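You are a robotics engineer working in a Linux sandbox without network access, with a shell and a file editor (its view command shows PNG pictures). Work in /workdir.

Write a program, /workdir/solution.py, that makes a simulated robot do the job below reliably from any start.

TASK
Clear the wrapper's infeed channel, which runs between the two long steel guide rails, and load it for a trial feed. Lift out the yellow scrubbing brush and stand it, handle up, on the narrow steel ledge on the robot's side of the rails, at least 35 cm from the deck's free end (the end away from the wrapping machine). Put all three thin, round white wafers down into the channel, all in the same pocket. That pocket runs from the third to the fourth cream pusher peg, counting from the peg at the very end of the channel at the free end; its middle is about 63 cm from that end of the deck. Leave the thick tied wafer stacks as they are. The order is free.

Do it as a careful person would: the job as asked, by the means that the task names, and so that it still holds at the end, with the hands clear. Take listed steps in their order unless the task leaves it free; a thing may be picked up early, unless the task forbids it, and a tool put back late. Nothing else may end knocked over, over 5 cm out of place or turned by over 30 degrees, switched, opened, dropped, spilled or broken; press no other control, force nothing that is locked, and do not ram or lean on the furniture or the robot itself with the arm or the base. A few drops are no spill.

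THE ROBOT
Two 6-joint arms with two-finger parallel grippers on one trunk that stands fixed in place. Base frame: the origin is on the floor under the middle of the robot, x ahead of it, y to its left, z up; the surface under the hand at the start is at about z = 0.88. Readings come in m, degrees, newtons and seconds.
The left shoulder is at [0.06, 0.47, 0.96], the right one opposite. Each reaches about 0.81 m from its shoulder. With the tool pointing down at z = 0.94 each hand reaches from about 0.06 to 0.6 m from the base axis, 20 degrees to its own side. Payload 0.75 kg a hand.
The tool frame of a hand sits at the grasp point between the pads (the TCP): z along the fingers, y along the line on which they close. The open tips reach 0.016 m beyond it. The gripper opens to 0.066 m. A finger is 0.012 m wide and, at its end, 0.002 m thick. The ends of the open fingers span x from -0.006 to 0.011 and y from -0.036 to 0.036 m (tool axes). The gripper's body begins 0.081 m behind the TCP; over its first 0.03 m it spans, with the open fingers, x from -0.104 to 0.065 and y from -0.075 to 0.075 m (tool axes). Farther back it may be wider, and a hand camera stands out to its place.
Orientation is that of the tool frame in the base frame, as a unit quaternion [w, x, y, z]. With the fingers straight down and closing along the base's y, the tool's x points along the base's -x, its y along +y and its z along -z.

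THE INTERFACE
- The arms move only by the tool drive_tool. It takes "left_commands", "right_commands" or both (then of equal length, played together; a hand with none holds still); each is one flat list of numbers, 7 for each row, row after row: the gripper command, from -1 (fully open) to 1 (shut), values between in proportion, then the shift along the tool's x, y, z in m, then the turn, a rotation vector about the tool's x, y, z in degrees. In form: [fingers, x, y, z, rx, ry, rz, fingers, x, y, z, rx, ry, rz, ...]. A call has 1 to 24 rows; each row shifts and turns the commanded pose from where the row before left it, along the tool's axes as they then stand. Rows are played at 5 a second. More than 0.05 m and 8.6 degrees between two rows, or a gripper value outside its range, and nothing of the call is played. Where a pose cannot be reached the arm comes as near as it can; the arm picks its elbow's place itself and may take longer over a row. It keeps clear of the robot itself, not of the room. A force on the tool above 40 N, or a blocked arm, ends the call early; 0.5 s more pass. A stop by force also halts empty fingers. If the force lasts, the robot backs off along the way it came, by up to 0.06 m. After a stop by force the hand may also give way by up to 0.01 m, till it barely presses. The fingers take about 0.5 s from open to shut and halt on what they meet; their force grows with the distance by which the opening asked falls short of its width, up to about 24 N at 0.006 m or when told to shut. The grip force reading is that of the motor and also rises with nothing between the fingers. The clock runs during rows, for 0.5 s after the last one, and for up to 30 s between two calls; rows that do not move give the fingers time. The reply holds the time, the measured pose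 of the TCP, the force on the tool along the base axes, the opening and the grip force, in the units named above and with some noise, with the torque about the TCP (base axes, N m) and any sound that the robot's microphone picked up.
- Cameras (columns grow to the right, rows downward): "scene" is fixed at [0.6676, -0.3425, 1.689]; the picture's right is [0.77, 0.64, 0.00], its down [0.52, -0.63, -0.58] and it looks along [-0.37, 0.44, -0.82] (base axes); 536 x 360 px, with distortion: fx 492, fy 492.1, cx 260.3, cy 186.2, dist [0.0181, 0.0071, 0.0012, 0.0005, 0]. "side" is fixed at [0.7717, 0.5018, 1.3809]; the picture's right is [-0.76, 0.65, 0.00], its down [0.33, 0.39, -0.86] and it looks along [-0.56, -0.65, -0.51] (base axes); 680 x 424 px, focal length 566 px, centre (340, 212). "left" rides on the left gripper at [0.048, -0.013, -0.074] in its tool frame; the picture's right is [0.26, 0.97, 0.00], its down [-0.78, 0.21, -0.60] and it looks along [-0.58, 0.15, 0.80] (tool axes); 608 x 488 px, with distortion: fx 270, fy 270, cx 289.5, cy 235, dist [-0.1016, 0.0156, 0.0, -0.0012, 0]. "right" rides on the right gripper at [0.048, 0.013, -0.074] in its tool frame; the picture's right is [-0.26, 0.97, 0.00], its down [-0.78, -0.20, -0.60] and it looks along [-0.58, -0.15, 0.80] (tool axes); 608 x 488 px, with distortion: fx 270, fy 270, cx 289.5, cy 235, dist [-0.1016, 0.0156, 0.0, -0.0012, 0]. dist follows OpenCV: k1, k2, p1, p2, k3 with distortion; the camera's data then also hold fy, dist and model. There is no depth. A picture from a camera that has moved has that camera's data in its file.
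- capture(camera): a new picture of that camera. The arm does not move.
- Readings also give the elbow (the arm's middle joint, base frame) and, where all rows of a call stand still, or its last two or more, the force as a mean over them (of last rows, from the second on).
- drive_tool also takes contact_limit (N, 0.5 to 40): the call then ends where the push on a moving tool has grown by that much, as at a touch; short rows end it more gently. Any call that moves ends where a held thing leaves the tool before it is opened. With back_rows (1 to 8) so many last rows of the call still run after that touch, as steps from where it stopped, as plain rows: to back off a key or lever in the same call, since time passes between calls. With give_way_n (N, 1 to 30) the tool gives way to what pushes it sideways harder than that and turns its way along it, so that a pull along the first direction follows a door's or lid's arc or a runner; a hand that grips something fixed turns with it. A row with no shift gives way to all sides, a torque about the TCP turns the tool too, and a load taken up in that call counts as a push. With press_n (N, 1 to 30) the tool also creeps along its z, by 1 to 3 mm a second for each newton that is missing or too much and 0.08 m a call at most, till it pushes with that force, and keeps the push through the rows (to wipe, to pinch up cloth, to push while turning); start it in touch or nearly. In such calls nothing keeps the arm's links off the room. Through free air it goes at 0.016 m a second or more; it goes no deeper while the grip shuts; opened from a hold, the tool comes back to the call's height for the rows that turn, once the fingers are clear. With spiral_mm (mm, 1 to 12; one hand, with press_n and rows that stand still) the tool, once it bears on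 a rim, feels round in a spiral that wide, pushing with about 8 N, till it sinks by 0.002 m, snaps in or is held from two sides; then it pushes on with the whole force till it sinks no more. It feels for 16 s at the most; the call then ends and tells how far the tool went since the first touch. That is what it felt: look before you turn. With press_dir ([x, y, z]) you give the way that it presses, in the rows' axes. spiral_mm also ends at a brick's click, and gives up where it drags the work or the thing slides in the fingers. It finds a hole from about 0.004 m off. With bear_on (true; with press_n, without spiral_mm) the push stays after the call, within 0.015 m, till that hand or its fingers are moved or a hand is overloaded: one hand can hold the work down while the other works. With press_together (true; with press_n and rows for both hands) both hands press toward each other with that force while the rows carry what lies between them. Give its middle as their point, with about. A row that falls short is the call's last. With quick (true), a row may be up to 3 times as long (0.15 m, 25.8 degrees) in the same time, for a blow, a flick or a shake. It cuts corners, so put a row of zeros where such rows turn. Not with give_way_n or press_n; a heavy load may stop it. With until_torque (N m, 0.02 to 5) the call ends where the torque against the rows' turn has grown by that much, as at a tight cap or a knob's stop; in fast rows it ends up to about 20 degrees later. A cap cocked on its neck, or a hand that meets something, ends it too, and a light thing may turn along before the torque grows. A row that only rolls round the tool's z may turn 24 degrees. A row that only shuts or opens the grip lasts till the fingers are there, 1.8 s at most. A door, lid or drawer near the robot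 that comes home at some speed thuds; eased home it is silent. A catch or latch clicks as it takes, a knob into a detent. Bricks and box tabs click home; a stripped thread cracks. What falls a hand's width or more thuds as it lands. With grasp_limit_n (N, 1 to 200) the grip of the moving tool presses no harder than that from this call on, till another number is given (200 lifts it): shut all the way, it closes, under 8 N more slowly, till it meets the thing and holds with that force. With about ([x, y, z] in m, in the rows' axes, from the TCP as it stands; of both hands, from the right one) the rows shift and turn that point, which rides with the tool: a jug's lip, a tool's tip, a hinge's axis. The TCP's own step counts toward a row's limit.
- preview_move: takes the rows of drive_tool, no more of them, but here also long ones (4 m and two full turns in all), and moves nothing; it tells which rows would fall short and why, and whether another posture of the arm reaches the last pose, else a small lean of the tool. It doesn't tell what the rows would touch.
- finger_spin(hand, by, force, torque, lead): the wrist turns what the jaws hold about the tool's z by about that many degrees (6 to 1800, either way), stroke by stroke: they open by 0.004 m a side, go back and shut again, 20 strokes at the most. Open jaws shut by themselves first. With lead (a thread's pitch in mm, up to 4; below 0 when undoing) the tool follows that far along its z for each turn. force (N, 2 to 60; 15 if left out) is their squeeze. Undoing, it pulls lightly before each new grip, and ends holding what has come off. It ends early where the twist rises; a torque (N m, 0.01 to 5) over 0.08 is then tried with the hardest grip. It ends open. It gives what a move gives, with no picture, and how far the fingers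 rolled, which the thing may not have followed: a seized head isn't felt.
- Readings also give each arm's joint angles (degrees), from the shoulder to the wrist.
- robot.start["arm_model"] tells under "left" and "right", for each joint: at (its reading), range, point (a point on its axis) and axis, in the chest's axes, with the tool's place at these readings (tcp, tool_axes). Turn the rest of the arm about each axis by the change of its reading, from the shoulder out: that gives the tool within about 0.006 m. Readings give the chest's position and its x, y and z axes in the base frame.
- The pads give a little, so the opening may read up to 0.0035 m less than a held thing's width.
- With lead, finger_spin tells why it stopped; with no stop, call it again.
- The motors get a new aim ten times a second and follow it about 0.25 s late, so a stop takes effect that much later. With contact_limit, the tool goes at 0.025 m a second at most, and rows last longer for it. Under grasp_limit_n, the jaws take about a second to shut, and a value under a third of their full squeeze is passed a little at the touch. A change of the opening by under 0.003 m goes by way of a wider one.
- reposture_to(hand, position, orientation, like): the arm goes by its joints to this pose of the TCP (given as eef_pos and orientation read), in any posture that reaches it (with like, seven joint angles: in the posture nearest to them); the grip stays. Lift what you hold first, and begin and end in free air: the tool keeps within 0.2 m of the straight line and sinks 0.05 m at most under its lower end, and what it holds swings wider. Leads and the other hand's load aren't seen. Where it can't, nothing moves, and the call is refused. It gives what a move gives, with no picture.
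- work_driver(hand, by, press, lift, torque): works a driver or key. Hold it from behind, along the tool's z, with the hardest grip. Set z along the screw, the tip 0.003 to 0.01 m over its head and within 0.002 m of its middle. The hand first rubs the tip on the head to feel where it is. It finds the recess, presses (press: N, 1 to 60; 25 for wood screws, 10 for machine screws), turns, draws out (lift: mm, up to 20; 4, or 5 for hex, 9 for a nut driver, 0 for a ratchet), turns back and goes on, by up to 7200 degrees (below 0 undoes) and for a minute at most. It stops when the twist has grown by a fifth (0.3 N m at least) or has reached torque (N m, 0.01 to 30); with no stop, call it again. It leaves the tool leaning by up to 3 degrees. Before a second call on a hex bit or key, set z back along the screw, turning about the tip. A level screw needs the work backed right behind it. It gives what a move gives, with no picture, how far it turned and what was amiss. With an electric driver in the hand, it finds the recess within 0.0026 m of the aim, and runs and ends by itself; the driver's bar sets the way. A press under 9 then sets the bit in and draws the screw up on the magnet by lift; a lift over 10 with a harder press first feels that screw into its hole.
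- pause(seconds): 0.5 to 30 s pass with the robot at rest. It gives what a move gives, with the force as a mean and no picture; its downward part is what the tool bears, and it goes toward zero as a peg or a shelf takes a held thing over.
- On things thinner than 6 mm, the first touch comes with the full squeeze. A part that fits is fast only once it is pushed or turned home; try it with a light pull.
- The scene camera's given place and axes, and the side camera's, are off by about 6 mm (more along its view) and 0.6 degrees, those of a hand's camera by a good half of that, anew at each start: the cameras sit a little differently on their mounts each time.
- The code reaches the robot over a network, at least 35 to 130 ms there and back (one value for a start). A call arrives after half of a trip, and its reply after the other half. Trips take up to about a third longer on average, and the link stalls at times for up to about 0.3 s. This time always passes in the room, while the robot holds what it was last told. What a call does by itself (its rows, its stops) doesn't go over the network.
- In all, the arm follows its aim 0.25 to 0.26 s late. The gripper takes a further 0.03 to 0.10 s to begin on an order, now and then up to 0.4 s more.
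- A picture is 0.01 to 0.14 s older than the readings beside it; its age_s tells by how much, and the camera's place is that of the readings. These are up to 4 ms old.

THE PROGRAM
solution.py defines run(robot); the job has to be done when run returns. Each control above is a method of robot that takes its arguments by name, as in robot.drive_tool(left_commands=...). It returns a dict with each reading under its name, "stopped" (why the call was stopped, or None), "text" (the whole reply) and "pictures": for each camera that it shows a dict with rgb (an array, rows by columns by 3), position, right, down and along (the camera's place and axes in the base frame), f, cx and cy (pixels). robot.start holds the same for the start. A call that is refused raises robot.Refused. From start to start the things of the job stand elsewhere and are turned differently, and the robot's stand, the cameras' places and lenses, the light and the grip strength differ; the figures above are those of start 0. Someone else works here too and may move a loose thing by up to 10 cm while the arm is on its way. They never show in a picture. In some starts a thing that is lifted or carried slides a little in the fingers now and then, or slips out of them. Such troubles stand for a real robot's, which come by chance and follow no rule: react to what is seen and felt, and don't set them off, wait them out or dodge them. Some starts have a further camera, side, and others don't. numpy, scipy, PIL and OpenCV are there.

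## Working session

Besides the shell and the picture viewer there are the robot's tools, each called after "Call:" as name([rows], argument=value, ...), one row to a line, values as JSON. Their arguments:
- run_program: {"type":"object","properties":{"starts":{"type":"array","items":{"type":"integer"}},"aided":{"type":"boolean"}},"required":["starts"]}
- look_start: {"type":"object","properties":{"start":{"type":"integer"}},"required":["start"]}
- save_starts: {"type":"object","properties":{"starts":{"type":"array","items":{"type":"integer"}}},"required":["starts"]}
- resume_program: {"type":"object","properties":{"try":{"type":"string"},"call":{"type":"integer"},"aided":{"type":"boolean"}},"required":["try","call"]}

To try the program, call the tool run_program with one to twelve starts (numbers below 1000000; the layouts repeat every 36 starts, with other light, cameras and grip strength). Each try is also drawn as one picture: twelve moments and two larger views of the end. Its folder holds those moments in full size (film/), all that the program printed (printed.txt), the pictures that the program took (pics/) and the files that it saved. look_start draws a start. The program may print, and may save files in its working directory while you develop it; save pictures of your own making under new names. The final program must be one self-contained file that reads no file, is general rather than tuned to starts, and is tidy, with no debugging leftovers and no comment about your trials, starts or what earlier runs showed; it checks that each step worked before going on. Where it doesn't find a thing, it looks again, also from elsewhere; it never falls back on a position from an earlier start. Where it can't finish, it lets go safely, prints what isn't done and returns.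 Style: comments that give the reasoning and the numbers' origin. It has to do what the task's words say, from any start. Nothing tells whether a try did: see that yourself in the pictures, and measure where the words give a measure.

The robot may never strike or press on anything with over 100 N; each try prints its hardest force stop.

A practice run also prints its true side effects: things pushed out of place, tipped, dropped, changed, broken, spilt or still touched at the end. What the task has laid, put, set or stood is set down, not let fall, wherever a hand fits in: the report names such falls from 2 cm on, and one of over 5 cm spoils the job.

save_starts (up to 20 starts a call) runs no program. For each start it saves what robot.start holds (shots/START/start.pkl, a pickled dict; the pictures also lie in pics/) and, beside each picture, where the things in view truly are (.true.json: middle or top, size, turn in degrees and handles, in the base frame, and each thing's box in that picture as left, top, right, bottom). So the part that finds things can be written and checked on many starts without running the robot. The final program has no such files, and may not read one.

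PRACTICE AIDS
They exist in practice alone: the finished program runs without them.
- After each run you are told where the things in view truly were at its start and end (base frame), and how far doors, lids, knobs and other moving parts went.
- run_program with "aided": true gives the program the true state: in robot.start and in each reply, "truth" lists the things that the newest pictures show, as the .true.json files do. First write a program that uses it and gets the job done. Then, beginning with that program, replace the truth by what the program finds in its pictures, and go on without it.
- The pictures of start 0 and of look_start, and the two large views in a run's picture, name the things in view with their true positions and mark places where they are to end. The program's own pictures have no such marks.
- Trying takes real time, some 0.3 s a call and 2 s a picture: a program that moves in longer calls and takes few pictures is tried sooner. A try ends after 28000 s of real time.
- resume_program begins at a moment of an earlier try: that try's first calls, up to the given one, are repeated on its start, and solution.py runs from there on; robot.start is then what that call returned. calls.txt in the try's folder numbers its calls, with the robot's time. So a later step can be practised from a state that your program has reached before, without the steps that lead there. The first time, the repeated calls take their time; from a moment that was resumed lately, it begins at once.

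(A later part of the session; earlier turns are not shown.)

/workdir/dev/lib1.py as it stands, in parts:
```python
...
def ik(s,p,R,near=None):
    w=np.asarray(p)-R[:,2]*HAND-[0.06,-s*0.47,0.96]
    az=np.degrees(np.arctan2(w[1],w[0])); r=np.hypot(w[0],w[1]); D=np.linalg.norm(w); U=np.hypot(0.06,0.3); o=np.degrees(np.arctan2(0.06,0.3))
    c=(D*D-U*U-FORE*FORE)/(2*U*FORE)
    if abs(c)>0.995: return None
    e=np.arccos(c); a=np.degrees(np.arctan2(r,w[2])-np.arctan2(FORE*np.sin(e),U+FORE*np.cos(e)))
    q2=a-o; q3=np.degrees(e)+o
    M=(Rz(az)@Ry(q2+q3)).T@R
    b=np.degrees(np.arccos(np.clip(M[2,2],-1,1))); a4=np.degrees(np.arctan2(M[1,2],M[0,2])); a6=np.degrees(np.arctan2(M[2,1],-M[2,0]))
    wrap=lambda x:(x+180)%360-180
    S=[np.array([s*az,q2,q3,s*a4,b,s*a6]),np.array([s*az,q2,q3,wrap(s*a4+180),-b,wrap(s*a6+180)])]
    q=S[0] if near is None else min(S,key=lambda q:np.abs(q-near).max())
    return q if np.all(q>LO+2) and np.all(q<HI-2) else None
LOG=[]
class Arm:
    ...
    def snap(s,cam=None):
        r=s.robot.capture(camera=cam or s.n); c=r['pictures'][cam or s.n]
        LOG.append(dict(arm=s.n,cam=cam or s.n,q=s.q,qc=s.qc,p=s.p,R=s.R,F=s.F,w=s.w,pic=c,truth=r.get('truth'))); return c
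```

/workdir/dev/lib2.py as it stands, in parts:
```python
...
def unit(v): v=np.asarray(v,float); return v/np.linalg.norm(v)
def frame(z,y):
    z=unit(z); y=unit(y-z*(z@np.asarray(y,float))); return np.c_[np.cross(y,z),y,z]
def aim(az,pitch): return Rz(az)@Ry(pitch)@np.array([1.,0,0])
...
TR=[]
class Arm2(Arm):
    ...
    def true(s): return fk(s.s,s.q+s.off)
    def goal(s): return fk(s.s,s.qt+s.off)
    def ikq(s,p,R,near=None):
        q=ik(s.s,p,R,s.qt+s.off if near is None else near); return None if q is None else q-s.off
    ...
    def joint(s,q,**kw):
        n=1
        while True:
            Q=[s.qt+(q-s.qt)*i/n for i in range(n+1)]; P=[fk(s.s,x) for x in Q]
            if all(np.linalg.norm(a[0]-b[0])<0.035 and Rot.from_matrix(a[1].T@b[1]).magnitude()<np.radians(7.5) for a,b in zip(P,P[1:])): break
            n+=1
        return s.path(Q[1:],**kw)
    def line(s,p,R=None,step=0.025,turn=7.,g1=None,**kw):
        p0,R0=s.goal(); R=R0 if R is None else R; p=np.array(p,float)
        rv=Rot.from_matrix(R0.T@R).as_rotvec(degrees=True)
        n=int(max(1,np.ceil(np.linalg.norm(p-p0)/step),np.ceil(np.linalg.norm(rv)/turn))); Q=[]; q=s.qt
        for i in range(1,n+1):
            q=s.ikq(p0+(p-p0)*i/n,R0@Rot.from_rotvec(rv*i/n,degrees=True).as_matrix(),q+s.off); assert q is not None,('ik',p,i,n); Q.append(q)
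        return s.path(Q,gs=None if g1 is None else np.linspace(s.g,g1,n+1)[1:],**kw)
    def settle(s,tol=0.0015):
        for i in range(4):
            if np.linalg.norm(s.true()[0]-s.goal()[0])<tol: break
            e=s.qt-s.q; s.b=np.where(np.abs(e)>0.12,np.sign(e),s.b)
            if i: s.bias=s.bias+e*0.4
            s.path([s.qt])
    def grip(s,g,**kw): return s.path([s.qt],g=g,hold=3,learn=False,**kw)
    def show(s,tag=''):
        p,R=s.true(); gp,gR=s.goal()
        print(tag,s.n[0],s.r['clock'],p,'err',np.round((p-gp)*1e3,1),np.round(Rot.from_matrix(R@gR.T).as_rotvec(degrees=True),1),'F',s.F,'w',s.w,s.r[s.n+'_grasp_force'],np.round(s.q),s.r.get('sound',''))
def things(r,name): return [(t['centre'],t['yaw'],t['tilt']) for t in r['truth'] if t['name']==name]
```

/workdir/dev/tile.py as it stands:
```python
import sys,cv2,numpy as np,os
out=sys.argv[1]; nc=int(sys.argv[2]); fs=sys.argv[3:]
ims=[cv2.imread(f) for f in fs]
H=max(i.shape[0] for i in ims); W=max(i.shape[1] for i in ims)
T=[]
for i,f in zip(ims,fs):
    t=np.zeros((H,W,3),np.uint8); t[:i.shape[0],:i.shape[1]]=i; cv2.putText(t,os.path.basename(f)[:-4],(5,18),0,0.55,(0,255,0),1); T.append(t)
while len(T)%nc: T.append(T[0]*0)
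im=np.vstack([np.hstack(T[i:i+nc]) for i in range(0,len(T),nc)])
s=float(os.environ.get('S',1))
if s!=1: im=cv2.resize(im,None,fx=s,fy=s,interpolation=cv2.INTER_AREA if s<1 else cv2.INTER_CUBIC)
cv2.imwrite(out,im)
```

View /workdir/pics/a.png

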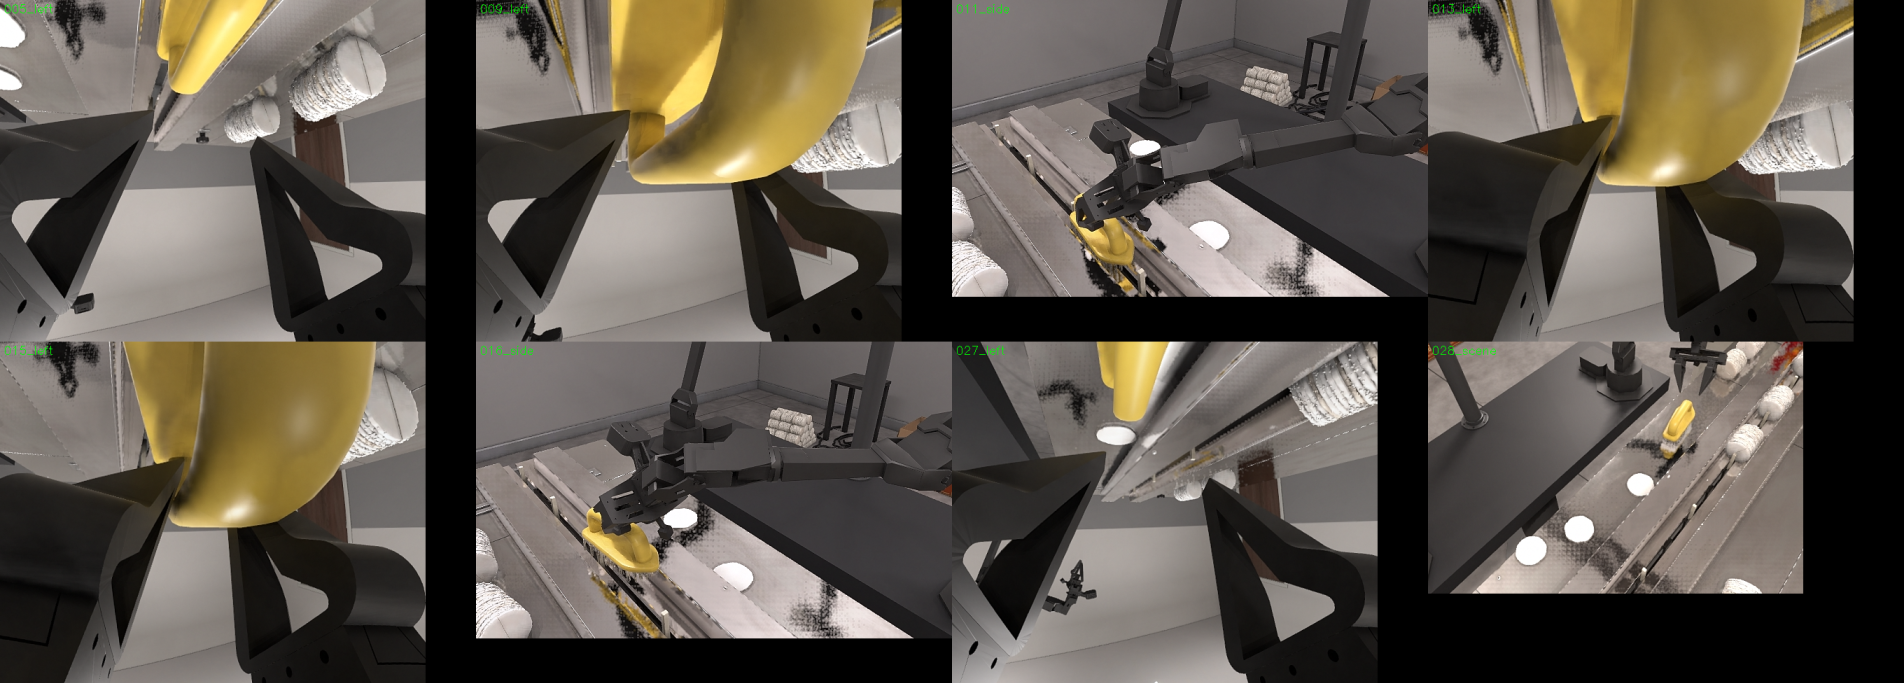

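```bash
cd /workdir; sed -i 's/q=S\[0\] if near is None else min(S,key=lambda q:np.abs(q-near).max())/q=S[0]/' dev/lib1.py
cat > dev/e4.py <<'E'
def run(robot):
    L=Arm2(robot,'left',[0.99,-0.36,0.18,-3.34,0.8,2.44]); R=Arm2(robot,'right',[0.32,-0.04,0.05,-0.46,-0.32,2.86])
    def look(tag,*c):
        for x in c: L.snap(x)
        print('   ',tag,things(LOG[-1],'single sago wafer'))
    try:
        R.joint(np.array([0,-20,80,0,100,0.]))
        z=unit([0.3,-0.68,-0.67]); B=frame(z,np.cross(z,[0,1.,0])); h=np.array([0.55,0.015,0.955])
        L.joint(L.ikq(h+[-0.02,0.03,0.08],B),g=-0.6)
        L.line(h+[0,0.02,0.03]); L.line(h,step=0.01); L.settle()
        L.grip(1); L.line(h+[0,0,0.07],step=0.015)
        s=np.array([0.36,0.42,0.955]); L.line(s+[0,0,0.07]); L.line(s+[0,0,0.01],step=0.015); L.settle()
        L.line(s+[0,0,-0.005],step=0.004,learn=False); L.grip(-0.6); L.line(s+[0,0.0,0.1])
        # drag
        w=np.array([0.395,0.118,0.884]); D=frame(aim(-45,80),np.array([0.,1,0]))
        tip=lambda t,R:t-R[:,2]*0.016
        L.joint(L.ikq(tip(w+[0.005,0,0.12],D),D),g=1); L.line(tip(w+[0.005,0,0.015],D)); L.settle(); L.show('above'); look('above','left')
        L.line(tip(w+[0.005,0,-0.01],D),step=0.005,learn=False); L.show('press'); look('press','left')
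        L.line(tip(np.array([0.291,0.118,0.874]),D),step=0.008,learn=False); L.show('drag'); look('drag','left','side')
        L.line(L.true()[0]+[0,0,0.03],step=0.008,learn=False); L.line(L.goal()[0]+[0,0,0.09]); L.show('up'); look('up','left')
        c=np.array(min(things(LOG[-1],'single sago wafer'),key=lambda t:abs(t[0][1]-0.118))[0])
        # pinch
        beta=27; az=-15
        z=aim(az,beta); Ps=[frame(z,np.array([0,0,u])) for u in(1.,-1.)]
        for P in Ps: print(P[:,0],L.ikq(c+[-0.03,0,0.03],P))
        P=Ps[0]; hd=aim(az,0)
        tipL=c-hd*0.023; tipL[2]=0.869
        down=P[:,1]*(-1 if P[2,1]>0 else 1)
        T=tipL-P[:,2]*0.016-down*0.033
        L.joint(L.ikq(T-hd*0.04+[0,0,0.1],P),g=-1); L.line(T-hd*0.04); L.settle(); L.show('pre'); look('pre','left','side')
        L.line(T,step=0.01); L.settle(); L.show('in'); look('in','left','side')
        L.line(T+[0,0,0.005],g1=0.3,step=0.001); L.show('half'); look('half','left','side')
        L.line(T+[0,0,0.02],g1=0.8,step=0.003); L.grip(1); L.show('shut'); look('shut','left','side')
        L.line(T+[0.05,0,0.08],step=0.015); L.show('lift'); look('lift','left','side')
        p,Rm=L.true(); c=np.array(min(things(LOG[-1],'single sago wafer'),key=lambda t:-t[0][2])[0]); ct=Rm.T@(c-p); print('in tool',ct)
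        th=46; Q=frame(aim(-80,th),np.array([0,0,P[2,1]])); cen=np.array([0.55,0.02,0.882+0.037*np.sin(np.radians(th))])
        T=cen-Q@ct
        L.joint(L.ikq(T+[0,0,0.07],Q)); L.settle(); L.show('over'); look('over','left','side')
        L.line(T,step=0.008); L.settle(); L.show('low'); look('low','left','side')
        L.line(T+[0,0,1e-4],g1=-0.6,step=1.3e-5); L.show('open'); look('open','left','side')
        L.line(T-aim(-80,20)*0.03,step=0.004); L.show('out'); look('out','left','side')
        L.line(T+[0,0.03,0.1]); look('end','side')
    finally:
        pickle.dump(TR,open('tr.pkl','wb')); print('end'+' '*1500+'.')
E
cat dev/lib1.py dev/lib2.py dev/e4.py > solution.py
cat > dev/show.sh <<'E'
#!/bin/bash
d=$(ls -d /workdir/runs/* | tail -1); cut -c1-${C:-220} $d/printed.txt | sed 's/  */ /g'
E
chmod +x dev/show.sh
```

```text
(no output)
```

Call:
run_program(starts=[0], aided=true)

```text
start 0: the program crashed; ended at 81 s after 64 calls; force stops 0; side effects: single sago wafer was let fall 3 cm into its place; picture: runs/008_start0/film.png
truly, at the start (base frame, m): scrubbing brush middle [0.55, 0.022, 0.922], turned 90.0 degrees; rear ledge top [0.355, 0.32, 0.88], turned 90.0 degrees; single sago wafer middle [0.395, 0.118, 0.882], turned -166.0 degrees; tail feed pocket top [0.55, 0.027, 0.88], turned 90.0 degrees; single sago wafer middle [0.355, -0.089, 0.882], turned 59.0 degrees; single sago wafer middle [0.303, -0.206, 0.882], turned -84.0 degrees; wafer crumb middle [0.452, 0.162, 0.926], turned 95.0 degrees; chain pusher middle [0.55, -0.08, 0.882], slid to -0.0 (shut -0.104, open 0.004); chain pusher middle [0.55, -0.295, 0.882], slid to -0.0 (shut -0.104, open 0.004); chain pusher middle [0.55, 0.135, 0.882], slid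 to -0.0 (shut -0.104, open 0.004); chain carrier middle [0.546, -0.08, 0.794], slid to 0.0 (shut -0.46, open 1.653); chain pusher middle [0.55, 0.35, 0.882], slid to -0.0 (shut -0.104, open 0.004); chain carrier middle [0.546, 0.253, 0.794], slid to 0.0 (shut -0.793, open 1.32)
truly, at the end (base frame, m): scrubbing brush middle [0.366, 0.426, 0.922], turned 90.0 degrees; rear ledge top [0.355, 0.32, 0.88], turned 90.0 degrees; single sago wafer middle [0.302, 0.212, 0.882], turned -135.0 degrees; tail feed pocket top [0.55, 0.027, 0.88], turned 90.0 degrees; single sago wafer middle [0.355, -0.089, 0.882], turned 59.0 degrees; single sago wafer middle [0.303, -0.206, 0.882], turned -84.0 degrees; chain pusher middle [0.55, 0.135, 0.882], slid to -0.0 (shut -0.104, open 0.004); chain carrier middle [0.546, 0.038, 0.794], slid to 0.0 (shut -0.578, open 1.534); chain carrier middle [0.546, 0.135, 0.794], slid to 0.0 (shut -0.675, open 1.438); chain pusher middle [0.55, -0.08, 0.882], slid to -0.0 (shut -0.104, open 0.004); chain pusher middle [0.55, 0.038, 0.782], slid to -0.0 (shut -0.004, open 0.104); chain carrier middle [0.546, -0.08, 0.794], slid to 0.0 (shut -0.46, open 1.653); long tied wafer stack middle [0.75, -0.02, 0.917], turned 102.0 degrees; chain carrier middle [0.546, 0.253, 0.794], slid to 0.0 (shut -0.793, open 1.32); chain pusher middle [0.55, 0.35, 0.882], slid to -0.0 (shut -0.104, open 0.004); chain carrier middle [0.546, -0.177, 0.794], slid to 0.0 (shut -0.363, open 1.749)
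truly, parts that move: chain pusher slides from -104 (shut) to 4 (open) mm: -0 at the start, -0 to -0 on the way, -0 at the end; chain carrier slides from -460 (shut) to 1653 (open) mm: 0 at the start, 0 to 0 on the way, 0 at the end; chain carrier slides from -793 (shut) to 1320 (open) mm: 0 at the start, 0 to 0 on the way, 0 at the end; chain pusher slides from -95 (shut) to 13 (open) mm: -0 at the start, -0 to -0 on the way, -0 at the end; chain carrier slides from -890 (shut) to 1223 (open) mm: 0 at the start, 0 to 0 on the way, 0 at the end; sliding guide rail slides from 0 (shut) to 30 (open) mm: 0 at the start, 0 to 0 on the way, 0 at the end; chain carrier slides from -578 (shut) to 1534 (open) mm: 0 at the start, 0 to 0 on the way, 0 at the end; chain pusher slides from -4 (shut) to 104 (open) mm: -0 at the start, -0 to -0 on the way, -0 at the end
-0.206, 0.882], -84.0, 0)]
out l 80.7 [0.5399 0.0804 0.9533] err [ 0.5 -1.4  1.2] [-0.1  0.  -0.2] F [ 24.1 -21.2   3.8] w 0.053 0.1 [ 40.  44.  44.  -3.  71. -94.] 
    out [([0.302, 0.212, 0.882], -135.0, 180), ([0.355, -0.089, 0.882], 59.0, 0), ([0.303, -0.206, 0.882], -84.0, 0)]
end                                                                                                                                                                                                                                                                                                                                                                                                                                                                                                                                                                                                                                                                                                                                                                                                                                                                                                                                                                                                                                                                                                                                                                                                                                                                                          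                                                                                                                                                                                                                                                                  .
Traceback (most recent call last):
  File "solution.py", line 178, in run
    L.line(T+[0,0.03,0.1]); look('end','side')
    ~~~~~~^^^^^^^^^^^^^^^^
  File "solution.py", line 124, in line
    q=s.ikq(p0+(p-p0)*i/n,R0@Rot.from_rotvec(rv*i/n,degrees=True).as_matrix(),q+s.off); assert q is not None,('ik',p,i,n); Q.append(q)
                                                                                               ^^^^^^^^^^^^^
AssertionError: ('ik', array([0.5443, 0.0841, 1.0418]), 4, 4)
```

```bash
cd /workdir; dev/show.sh | sed 's/(\[0.355, -0.089, 0.882\], 59.0, 0)//; s/(\[0.303, -0.206, 0.882\], -84.0, 0)//'; d=$(ls -d runs/* | tail -1); cd $d/pics; S=0.55 python3 /workdir/dev/tile.py /workdir/pics/a.png 5 $(ls *.png | grep -v ^000 | tail -n +3)
```

```text
above l 36.7 [0.3973 0.1194 0.9149] err [-0.7 -0.6 0.2] [-0.1 -0.2 -0.2] F [ 13.1 -12.6 -0.8] w 0.0 18.7 [45. 23. 88. 3. 59. 43.] 
 above [([0.395, 0.118, 0.882], -166.0, 0), , ]
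press l 38.5 [0.3996 0.117 0.9029] err [ 1.6 -3. 13.2] [-1.1 -1. -0.1] F [ 5.6 -3.9 20.7] w 0.0 18.8 [45. 23. 89. 3. 55. 43.] 
 press [([0.397, 0.116, 0.882], -166.0, 0), , ]
drag l 42.2 [0.2936 0.1175 0.9031] err [ 4.6 -2.5 13.4] [-1.9 -1.4 0.5] F [ 10.3 -10.9 8.3] w 0.0 18.6 [ 57. 12. 107. 0. 48. 57.] 
 drag [([0.293, 0.115, 0.882], -166.0, 0), , ]
up l 45.9 [0.2931 0.1162 1.0237] err [-0.5 -1.3 0.5] [-0.3 0. 0.3] F [-1.4 0.6 -8.8] w 0.0 18.5 [57. 6. 90. 1. 73. 55.] 
 up [([0.29, 0.116, 0.882], -166.0, 0), , ]
[ 0.2588 0.9659 -0. ] [ 83.7909 13.1335 129.1224 -84.1865 56.0122 43.9965]
[-0.2588 -0.9659 0. ] [ 83.7909 13.1335 129.1224 -84.1865 56.0122 -136.0035]
pre l 54.6 [0.2308 0.1319 0.9049] err [ 0.9 -0.2 -0.7] [-0.2 -0.1 0.2] F [0.9 7.2 4.5] w 0.066 0.0 [ 89. 12. 133. -82. 59. 48.] 
 pre [([0.29, 0.116, 0.882], -166.0, 0), , ]
in l 58.3 [0.2678 0.1214 0.9054] err [-0.7 -0.3 -0.3] [-0.3 0.1 0. ] F [ 0.9 -13. -6.8] w 0.066 0.0 [ 82. 14. 130. -87. 55. 46.] 
 in [([0.29, 0.116, 0.882], -166.0, 0), , ]
half l 60.4 [0.2673 0.1236 0.9085] err [-1.2 1.9 -2.1] [0.4 0.5 0.2] F [-1.3 2.1 -8.8] w 0.0229 0.1 [ 82. 13. 130. -85. 55. 44.] 
 half [([0.301, 0.114, 0.89], -168.0, 13), , ]
shut l 63.9 [0.2691 0.1213 0.9275] err [ 0.6 -0.5 1.9] [-0.2 0. 0.1] F [-0.5 3.9 -1. ] w 0.0036 24.2 [ 82. 10. 130. -84. 55. 41.] 
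 shut [([0.31, 0.11, 0.907], -165.0, 27), , ]
lift l 66.0 [0.3201 0.1215 0.9861] err [ 1.6 -0.3 0.4] [ 0.3 -0.1 -0. ] F [-2. -1.5 -8.4] w 0.0036 24.5 [ 73. 3. 124. -80. 49. 24.] 
 lift [([0.362, 0.11, 0.966], -165.0, 27), , ]
in tool [-0.0003 0.0018 0.0479]
STOP stopped in row 15 (left hand): the held thing left the tool; the commanded pose is now the measured one clock: 69.8
left_eef_pos: [0.4511, 0.0907, 0.9413]
left_orientation: [0.14, 0.903, 0.393, 0.099]
left_contact_force: [16.3, -15.4, 4.8]
left_moment: [0.1, 0.12, 0.06]
left_grip_width: 0.0
left_grasp_force: 16.6
left_joint angles: [45.9, 26.7, 0.0, 77.3, -5.9, 57.0, -84.7]
left_elbow: [0.1919, 0.3364
over l 69.8 [0.45 0.0931 0.9432] err [0. 0. 0.] [0. 0. 0.] F [ 16.3 -15.4 4.8] w 0.0 16.6 [ 46. 27. 77. -6. 57. -85.] 
 over [([0.302, 0.212, 0.882], -135.0, 180), , ]
low l 75.2 [0.545 0.0544 0.9419] err [0.7 0.3 0.1] [0. 0.1 0.1] F [-24.8 21.2 -7. ] w 0.0 17.2 [ 42. 53. 30. -3. 77. -92.] 
 low [([0.302, 0.212, 0.882], -135.0, 180), , ]
open l 78.1 [0.5445 0.0547 0.9346] err [ 0.2 0.6 -7.3] [ 0.4 0.4 -0. ] F [-0.4 -0.2 0.5] w 0.053 0.1 [ 42. 53. 31. -3. 76. -92.] 
 open [([0.302, 0.212, 0.882], -135.0, 180), , ]
out l 80.7 [0.5399 0.0804 0.9533] err [ 0.5 -1.4 1.2] [-0.1 0. -0.2] F [ 24.1 -21.2 3.8] w 0.053 0.1 [ 40. 44. 44. -3. 71. -94.] 
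 out [([0.302, 0.212, 0.882], -135.0, 180), , ]
end 
Traceback (most recent call last):
 File "solution.py", line 178, in run
 L.line(T+[0,0.03,0.1]); look('end','side')
 ~~~~~~^^^^^^^^^^^^^^^^
 File "solution.py", line 124, in line
 q=s.ikq(p0+(p-p0)*i/n,R0@Rot.from_rotvec(rv*i/n,degrees=True).as_matrix(),q+s.off); assert q is not None,('ik',p,i,n); Q.append(q)
 ^^^^^^^^^^^^^
AssertionError: ('ik', array([0.5443, 0.0841, 1.0418]), 4, 4)
```

View /workdir/pics/a.png

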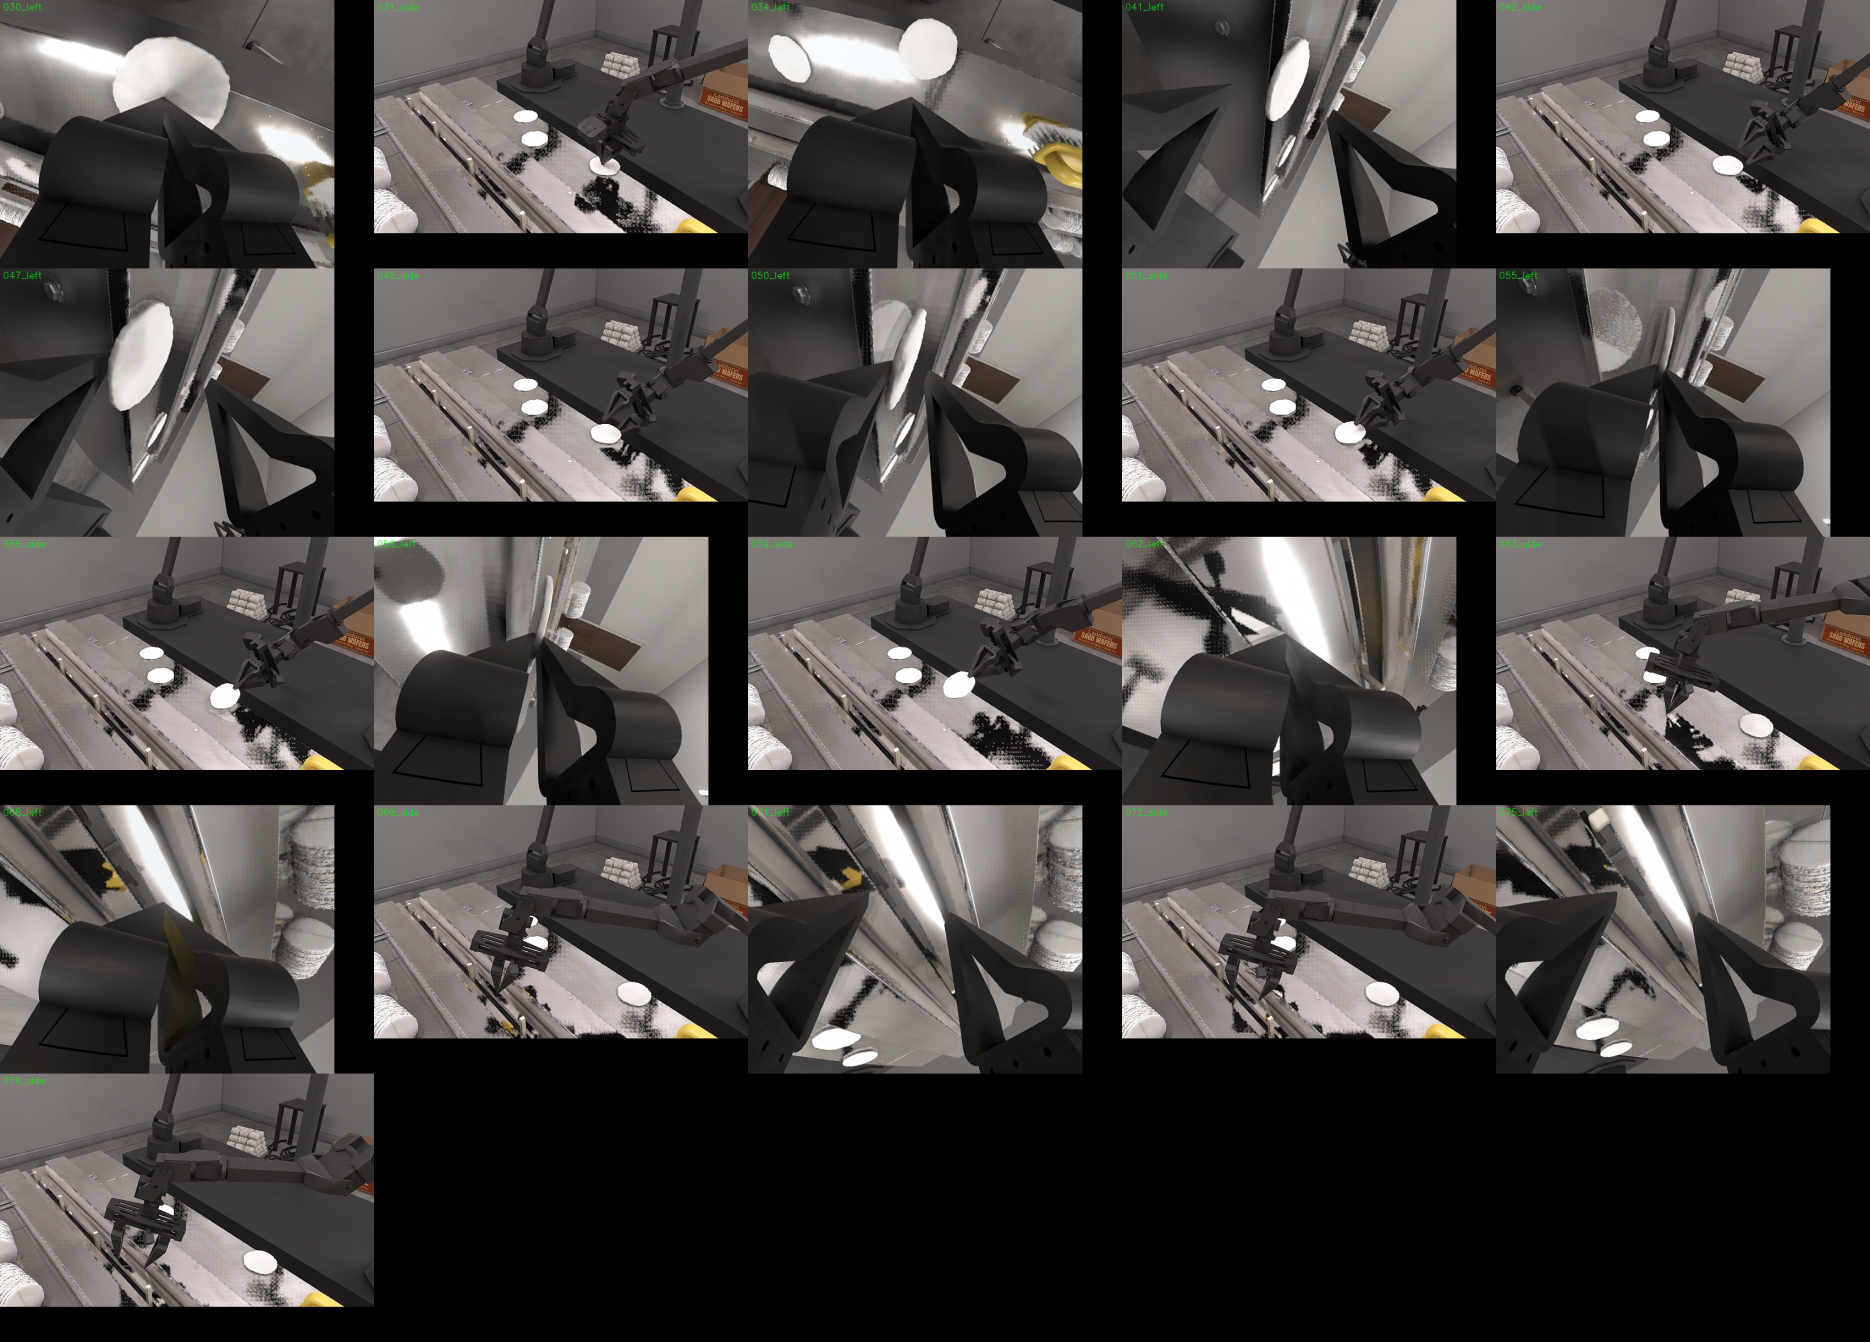

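```bash
cd /workdir; cat > dev/e5.py <<'E'
def run(robot):
    L=Arm2(robot,'left',[0.99,-0.36,0.18,-3.34,0.8,2.44]); R=Arm2(robot,'right',[0.32,-0.04,0.05,-0.46,-0.32,2.86])
    def look(tag,*c):
        for x in c: L.snap(x)
        W=things(LOG[-1],'single sago wafer'); p=L.true()[0]; w=min(W,key=lambda t:np.linalg.norm(t[0]-p)); print('   ',tag,w); return np.array(w[0])
    tip=lambda t,R:t-R[:,2]*0.016
    try:
        R.joint(np.array([0,-20,80,0,100,0.]))
        z=unit([0.3,-0.68,-0.67]); B=frame(z,np.cross(z,[0,1.,0])); h=np.array([0.55,0.015,0.955])
        L.joint(L.ikq(h+[-0.02,0.03,0.08],B),g=-0.6)
        L.line(h+[0,0.02,0.03]); L.line(h,step=0.01); L.settle()
        L.grip(1); L.line(h+[0,0,0.07],step=0.015)
        s=np.array([0.36,0.46,0.955]); L.line(s+[0,0,0.07]); L.line(s+[0,0,0.01],step=0.015); L.settle()
        L.line(s+[0,0,-0.005],step=0.004,learn=False); L.grip(-0.6); L.line(s+[0,0.0,0.1])
        for k,(w,dx) in enumerate((([0.395,0.118,0.884],0),([0.355,-0.089,0.884],-0.008))):
            w=np.array(w); D=frame(aim(-55,62),np.array([0.,1,0]))
            L.line(tip(w+[0.005,0,0.1],D),D,g=1); L.line(tip(w+[0.005,0,0.015],D)); L.settle()
            L.line(tip(w+[0.005,0,-0.005],D),step=0.005,learn=False); L.show('press')
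            L.line(tip(np.array([0.288,0.06,0.879]),D),step=0.008,learn=False); L.show('drag'); look('drag','left')
            p=L.true()[0]; L.line([p[0],p[1],L.goal()[0][2]],learn=False); L.line(p+[0,0,0.02],step=0.004,learn=False); L.line(L.goal()[0]+[0,0,0.09]); c=look('up','left')
            beta=16; az=-15
            P=frame(aim(az,beta),np.array([0,0,1.])); hd=aim(az,0)
            tipL=c-hd*0.016; tipL[2]=0.870
            T=tipL-P[:,2]*0.016+P[:,1]*0.033
            L.line(T-hd*0.03+[0,0,0.1],P,g=-1); L.line(T-hd*0.03); L.settle(); L.show('pre')
            L.line(T,step=0.008); L.settle(); L.show('in'); look('in','left')
            L.line(T+[0,0,1e-4],g1=0.8,step=1.3e-5,learn=False); L.grip(1); L.show('shut'); look('shut','left')
            L.line(T+[0.04,0,0.09],step=0.015); c=look('lift','left')
            p,Rm=L.true(); ct=Rm.T@(c-p); print('in tool',ct)
            th=45; Q=frame(aim(-80,th),np.array([0,0,1.])); cen=np.array([0.55+dx,0.03,0.882+0.004*k+0.037*np.sin(np.radians(th))])
            T=cen-Q@ct
            L.line(T+[-0.15,0,0.08],Q); L.line(T+[0,0.02,0.07]); L.settle(); L.show('over'); look('over','left','side')
            L.line(T,step=0.008); L.settle(); L.show('low'); look('low','left','side')
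            L.line(T+[0,0,1e-4],g1=-0.0,step=1.3e-5,learn=False); L.show('open'); look('open','side')
            L.line(T,g1=-0.8,step=1.3e-5,learn=False); L.show('open2'); look('open2','left','side')
            L.line(T-aim(-80,20)*0.025,step=0.004); L.show('out'); look('out','side')
            L.line(T+[0,0.05,0.08]); look('end','side')
    finally:
        pickle.dump(TR,open('tr.pkl','wb')); print('end'+' '*1500+'.')
E
cat dev/lib1.py dev/lib2.py dev/e5.py > solution.py
```

```text
(no output)
```

Call:
run_program(starts=[0], aided=true)

```text
start 0: the program ran to its end; ended at 5288 s after 1023 calls; force stops 5, the hardest at 56 N; side effects: wafer on the floor; wafer was dropped, not set down; single sago wafer was let fall 7 cm into its place; picture: runs/009_start0/film.png
truly, at the start (base frame, m): scrubbing brush middle [0.55, 0.022, 0.922], turned 90.0 degrees; rear ledge top [0.355, 0.32, 0.88], turned 90.0 degrees; single sago wafer middle [0.395, 0.118, 0.882], turned -166.0 degrees; tail feed pocket top [0.55, 0.027, 0.88], turned 90.0 degrees; single sago wafer middle [0.355, -0.089, 0.882], turned 59.0 degrees; single sago wafer middle [0.303, -0.206, 0.882], turned -84.0 degrees; wafer crumb middle [0.452, 0.162, 0.926], turned 95.0 degrees; chain pusher middle [0.55, -0.08, 0.882], slid to -0.0 (shut -0.104, open 0.004); chain pusher middle [0.55, -0.295, 0.882], slid to -0.0 (shut -0.104, open 0.004); chain pusher middle [0.55, 0.135, 0.882], slid to -0.0 (shut -0.104, open 0.004); chain carrier middle [0.546, -0.08, 0.794], slid to 0.0 (shut -0.46, open 1.653); chain pusher middle [0.55, 0.35, 0.882], slid to -0.0 (shut -0.104, open 0.004); chain carrier middle [0.546, 0.253, 0.794], slid to 0.0 (shut -0.793,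 open 1.32)
truly, at the end (base frame, m): scrubbing brush middle [0.364, 0.465, 0.922], turned 89.0 degrees; rear ledge top [0.355, 0.32, 0.88], turned 90.0 degrees; tail feed pocket top [0.55, 0.027, 0.88], turned 90.0 degrees; single sago wafer middle [0.359, 0.272, 0.882], turned 98.0 degrees; single sago wafer middle [0.303, -0.206, 0.882], turned -84.0 degrees; chain pusher middle [0.55, 0.135, 0.882], slid to -0.0 (shut -0.104, open 0.004); chain pusher middle [0.55, 0.35, 0.882], slid to -0.0 (shut -0.104, open 0.004); chain carrier middle [0.546, 0.253, 0.794], slid to 0.0 (shut -0.793, open 1.32); fanned tied wafer stack middle [0.55, 0.404, 0.916], turned 90.0 degrees; chain carrier middle [0.546, 0.135, 0.794], slid to 0.0 (shut -0.675, open 1.438); chain carrier middle [0.546, 0.35, 0.794], slid to 0.0 (shut -0.89, open 1.223); chain carrier middle [0.546, 0.038, 0.794], slid to 0.0 (shut -0.578, open 1.534); sliding guide rail middle [0.623, 0.387, 0.903], slid to 0.0 (shut 0.0, open 0.03); chain pusher middle [0.55, -0.509, 0.873], slid to -0.0 (shut -0.095, open 0.013); chain pusher middle [0.55, -0.08, 0.882], slid to -0.0 (shut -0.104, open 0.004); chain pusher middle [0.55, 0.565, 0.882], slid to -0.0 (shut -0.104, open 0.004)
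truly, parts that move: chain pusher slides from -104 (shut) to 4 (open) mm: -0 at the start, -0 to -0 on the way, -0 at the end; chain carrier slides from -460 (shut) to 1653 (open) mm: 0 at the start, 0 to 0 on the way, 0 at the end; chain carrier slides from -793 (shut) to 1320 (open) mm: 0 at the start, 0 to 0 on the way, 0 at the end; chain pusher slides from -95 (shut) to 13 (open) mm: -0 at the start, -0 to -0 on the way, -0 at the end; chain carrier slides from -890 (shut) to 1223 (open) mm: 0 at the start, 0 to 0 on the way, 0 at the end; sliding guide rail slides from 0 (shut) to 30 (open) mm: 0 at the start, 0 to 0 on the way, 0 at the end; chain carrier slides from -675 (shut) to 1438 (open) mm: 0 at the start, 0 to 0 on the way, 0 at the end; chain carrier slides from -578 (shut) to 1534 (open) mm: 0 at the start, 0 to 0 on the way, 0 at the end
382] err [-179.6  -19.8   32.5] [-12.4 -15.7  16.6] F [-3.6 -0.2 -2.8] w 0.0035 23.6 [  53.    1.  115.   37.    2. -139.] 
    over ([0.377, 0.03, 1.025], 16.0, 30)
low l 5280.9 [0.2826 0.2419 0.9704] err [-251.1  189.8   34.7] [ 17.3 -48.9 101.3] F [0.6 1.5 2.5] w 0.0035 24.4 [  77.   21.  116.  122. -104. -161.] 
    low ([0.304, 0.261, 0.966], 112.0, 33)
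open l 5283.4 [0.2824 0.2421 0.9702] err [-251.2  190.    34.4] [ 17.5 -49.1 101.2] F [0.6 5.2 2.6] w 0.0327 0.1 [  77.   21.  116.  122. -104. -161.] 
    open ([0.359, 0.272, 0.882], 98.0, 180)
open2 l 5285.9 [0.2825 0.2417 0.9704] err [-251.1  189.5   34.7] [ 17.4 -49.1 101.2] F [0.3 6.8 2.8] w 0.0594 0.0 [  77.   21.  115.  122. -104. -161.] 
    open2 ([0.359, 0.272, 0.882], 98.0, 180)
out l 5287.0 [0.2873 0.2409 0.9737] err [-242.2  165.6   29.5] [ 19.3 -50.5  99.3] F [-2.1  5.2 -5.1] w 0.0594 0.1 [  76.   21.  115.  121. -104. -164.] 
    out ([0.359, 0.272, 0.882], 98.0, 180)
    end ([0.359, 0.272, 0.882], 98.0, 180)
end                                                                                                                                                                                                                                                                                                                                                                                                                                                                                                                                                                                                                                                                                                                                                                                                                                                                                                                                                                                                                                                                                                                                                                                                                                                                                                                                                                                                                                                                                                                                                            .
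```

```bash
cd /workdir; dev/show.sh; d=$(ls -d runs/* | tail -1); cd $d/pics; S=0.55 python3 /workdir/dev/tile.py /workdir/pics/a.png 5 $(ls *.png | grep -v ^000 | sed -n '2,14p;29,30p')
```

```text
press l 38.5 [0.3982 0.1219 0.9037] err [ 2.5 -2.3 10.5] [-1. -1. 0.3] F [ 0.9 0.1 15.2] w 0.0 19.1 [ 43. 15. 107. 14. 29. 30.] 
drag l 42.5 [0.2856 0.066 0.9032] err [ 1.9 -0.2 10.1] [-1.1 -0.6 0.3] F [ 7. -6.7 1. ] w 0.0 19.0 [ 61. 11. 112. -4. 27. 63.] 
 drag ([0.287, 0.06, 0.882], -165.0, 0)
 up ([0.287, 0.06, 0.882], -165.0, 0)
pre l 55.8 [0.2364 0.0734 0.9069] err [-0.1 -0.2 0.8] [-0.2 -0.1 -0. ] F [-1.2 -5.5 -7.9] w 0.066 0.0 [ 90. 24. 121. -89. 68. 52.] 
in l 61.3 [0.265 0.0656 0.9038] err [-0.5 -0.2 -2.3] [-0.2 0.5 0.1] F [-2. 9.3 1.9] w 0.0661 0.1 [ 86. 26. 119. -92. 65. 51.] 
 in ([0.287, 0.06, 0.882], -165.0, 0)
shut l 83.7 [0.2592 0.067 0.8818] err [ -6.3 1.2 -24.5] [1.2 2.4 0.1] F [ -5. -4. -21.1] w 0.0175 22.9 [ 86. 28. 119. -91. 64. 52.] 
 shut ([0.287, 0.061, 0.882], -165.0, 1)
STOP stopped in row 3 (left hand): the force on the tool passed its limit at 40 N (the readings are from after the stop) (hand on the robot's body); the commanded pose is now the measured one clock: 84.9
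left_eef_pos: [0.2659, 0.0774, 0.873]
left_orientation: [0.425, 0.657, 0.504, 0.367]
left_contact_force: [2.2, -2.0, -3.6]
left_moment: [-0.11, -0.16, -0.13]
left_grip_width: 0.0207
left_grasp_force: 1.0
left_joint angles: [86.1, 27.7, 0.0, 119.2, -90.4, 63.5, 50.6]
left_elbow: [0.0729, 
 lift ([0.287, 0.06, 0.882], -165.0, 0)
in tool [0.0007 0.0089 0.026 ]
STOP stopped in row 4 (left hand): the force on the tool passed its limit at 56 N (the readings are from after the stop); the commanded pose is now the measured one clock: 86.3
left_eef_pos: [0.2669, 0.0743, 0.875]
left_orientation: [0.411, 0.756, 0.428, 0.276]
left_contact_force: [0.1, 8.6, 3.3]
left_moment: [-0.13, 0.13, -0.3]
left_grip_width: 0.0217
left_grasp_force: 2.8
left_joint angles: [80.5, 18.9, 0.0, 126.7, -100.6, 45.0, 45.4]
left_elbow: [0.0852, 0.3
STOP stopped in row 3 (left hand): the force on the tool passed its limit at 46 N (the readings are from after the stop); the commanded pose is now the measured one clock: 87.4
left_eef_pos: [0.2673, 0.0731, 0.8756]
left_orientation: [0.405, 0.764, 0.428, 0.263]
left_contact_force: [0.2, 0.1, 0.2]
left_moment: [0.01, 0.25, -0.3]
left_grip_width: 0.0222
left_grasp_force: 3.7
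left_joint angles: [79.7, 18.1, 0.0, 126.5, -99.6, 42.6, 43.6]
left_elbow: [0.0866, 0.32
over l 87.4 [0.2619 0.0648 0.8833] err [0. 0. 0.] [0. 0. 0.] F [0.2 0.1 0.2] w 0.0222 3.7 [ 80. 18. 126. -100. 43. 44.] 
 over ([0.288, 0.053, 0.882], -166.0, 0)
STOP stopped in row 4 (left hand): the force on the tool passed its limit at 52 N (the readings are from after the stop); the commanded pose is now the measured one clock: 88.9
left_eef_pos: [0.2684, 0.0718, 0.8744]
left_orientation: [0.408, 0.763, 0.432, 0.255]
left_contact_force: [-2.2, 0.8, 2.5]
left_moment: [0.05, 0.23, 0.0]
left_grip_width: 0.0244
left_grasp_force: 6.5
left_joint angles: [79.3, 18.2, 0.0, 126.5, -100.8, 41.7, 45.2]
left_elbow: [0.0877, 0.3
low l 88.9 [0.2624 0.0629 0.8821] err [0. 0. 0.] [0. 0. 0.] F [-2.2 0.8 2.5] w 0.0244 6.5 [ 79. 18. 126. -101. 42. 45.] 
 low ([0.287, 0.052, 0.882], -166.0, 0)
open l 5219.3 [0.2634 0.0632 0.8831] err [-281.7 9. -37.2] [ 0.1 -0.2 0. ] F [ 0.3 -0.2 0.2] w 0.0323 0.0 [ 79. 18. 126. -101. 42. 45.] 
 open ([0.29, 0.054, 0.882], -176.0, 0)
open2 l 5222.0 [0.2626 0.0629 0.8831] err [-282.4 8.6 -37.1] [ 0.1 -0.2 -0.1] F [ 0.5 -2.6 -1.3] w 0.0592 0.3 [ 79. 18. 126. -101. 42. 45.] 
 open2 ([0.29, 0.054, 0.882], -176.0, 0)
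out l 5224.3 [0.2569 0.0861 0.9052] err [-284.1 8.7 -23.6] [-0.2 -1.3 0. ] F [ 3.1 -12.3 -7.9] w 0.0592 0.1 [ 80. 12. 131. -99. 43. 43.] 
 out ([0.29, 0.054, 0.882], -176.0, 0)
STOP stopped in row 4 (left hand): the force on the tool passed its limit at 40 N (the readings are from after the stop); the commanded pose is now the measured one clock: 5225.6
left_eef_pos: [0.2698, 0.101, 0.9049]
left_orientation: [0.428, 0.782, 0.387, 0.236]
left_contact_force: [-0.7, 11.0, 3.0]
left_moment: [0.04, 0.19, -0.23]
left_grip_width: 0.0592
left_grasp_force: 0.0
left_joint angles: [75.6, 7.9, 0.0, 135.2, -109.9, 36.5, 45.9]
left_elbow: [0.0855, 
 end ([0.29, 0.054, 0.882], -176.0, 0)
press l 5236.5 [ 0.3585 -0.0853 0.9034] err [ 2.8 -2.5 10.3] [-1. -0.7 0.1] F [ 6.8 -12.3 13.9] w 0.0 16.5 [62. 41. 62. -2. 47. 60.] 
drag l 5241.5 [0.2854 0.0627 0.903 ] err [ 1.7 -3.4 9.9] [-1.5 -0.9 -0.1] F [ 7.8 -13.6 4.6] w 0.0 16.8 [ 62. 12. 112. -5. 26. 63.] 
 drag ([0.286, 0.051, 0.882], 59.0, 0)
 up ([0.287, 0.052, 0.882], 59.0, 0)
pre l 5254.7 [0.2367 0.0659 0.9049] err [ 0.2 0.4 -1.3] [ 0.2 0.1 -0. ] F [1.5 0.2 3.5] w 0.0659 0.1 [ 90. 26. 120. -88. 68. 51.] 
in l 5260.2 [0.2629 0.0571 0.9057] err [-2.6 -0.7 -0.5] [-0.1 0.2 -0.1] F [-14.6 21. 7.5] w 0.0661 0.6 [ 86. 26. 118. -91. 66. 50.] 
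 in ([0.287, 0.052, 0.882], 59.0, 0)
shut l 5264.8 [0.2706 0.0566 0.9006] err [ 5.1 -1.2 -5.6] [ 0. -0.2 0.1] F [-1.5 4. -2.1] w 0.0035 24.4 [ 85. 28. 117. -93. 66. 51.] 
 shut ([0.302, 0.052, 0.892], 62.0, 15)
 lift ([0.343, 0.055, 0.988], 63.0, 15)
in tool [ 0.0044 -0.0002 0.0331]
over l 5274.1 [0.354 0.0523 1.0382] err [-179.6 -19.8 32.5] [-12.4 -15.7 16.6] F [-3.6 -0.2 -2.8] w 0.0035 23.6 [ 53. 1. 115. 37. 2. -139.] 
 over ([0.377, 0.03, 1.025], 16.0, 30)
low l 5280.9 [0.2826 0.2419 0.9704] err [-251.1 189.8 34.7] [ 17.3 -48.9 101.3] F [0.6 1.5 2.5] w 0.0035 24.4 [ 77. 21. 116. 122. -104. -161.] 
 low ([0.304, 0.261, 0.966], 112.0, 33)
open l 5283.4 [0.2824 0.2421 0.9702] err [-251.2 190. 34.4] [ 17.5 -49.1 101.2] F [0.6 5.2 2.6] w 0.0327 0.1 [ 77. 21. 116. 122. -104. -161.] 
 open ([0.359, 0.272, 0.882], 98.0, 180)
open2 l 5285.9 [0.2825 0.2417 0.9704] err [-251.1 189.5 34.7] [ 17.4 -49.1 101.2] F [0.3 6.8 2.8] w 0.0594 0.0 [ 77. 21. 115. 122. -104. -161.] 
 open2 ([0.359, 0.272, 0.882], 98.0, 180)
out l 5287.0 [0.2873 0.2409 0.9737] err [-242.2 165.6 29.5] [ 19.3 -50.5 99.3] F [-2.1 5.2 -5.1] w 0.0594 0.1 [ 76. 21. 115. 121. -104. -164.] 
 out ([0.359, 0.272, 0.882], 98.0, 180)
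 end ([0.359, 0.272, 0.882], 98.0, 180)
end 
```

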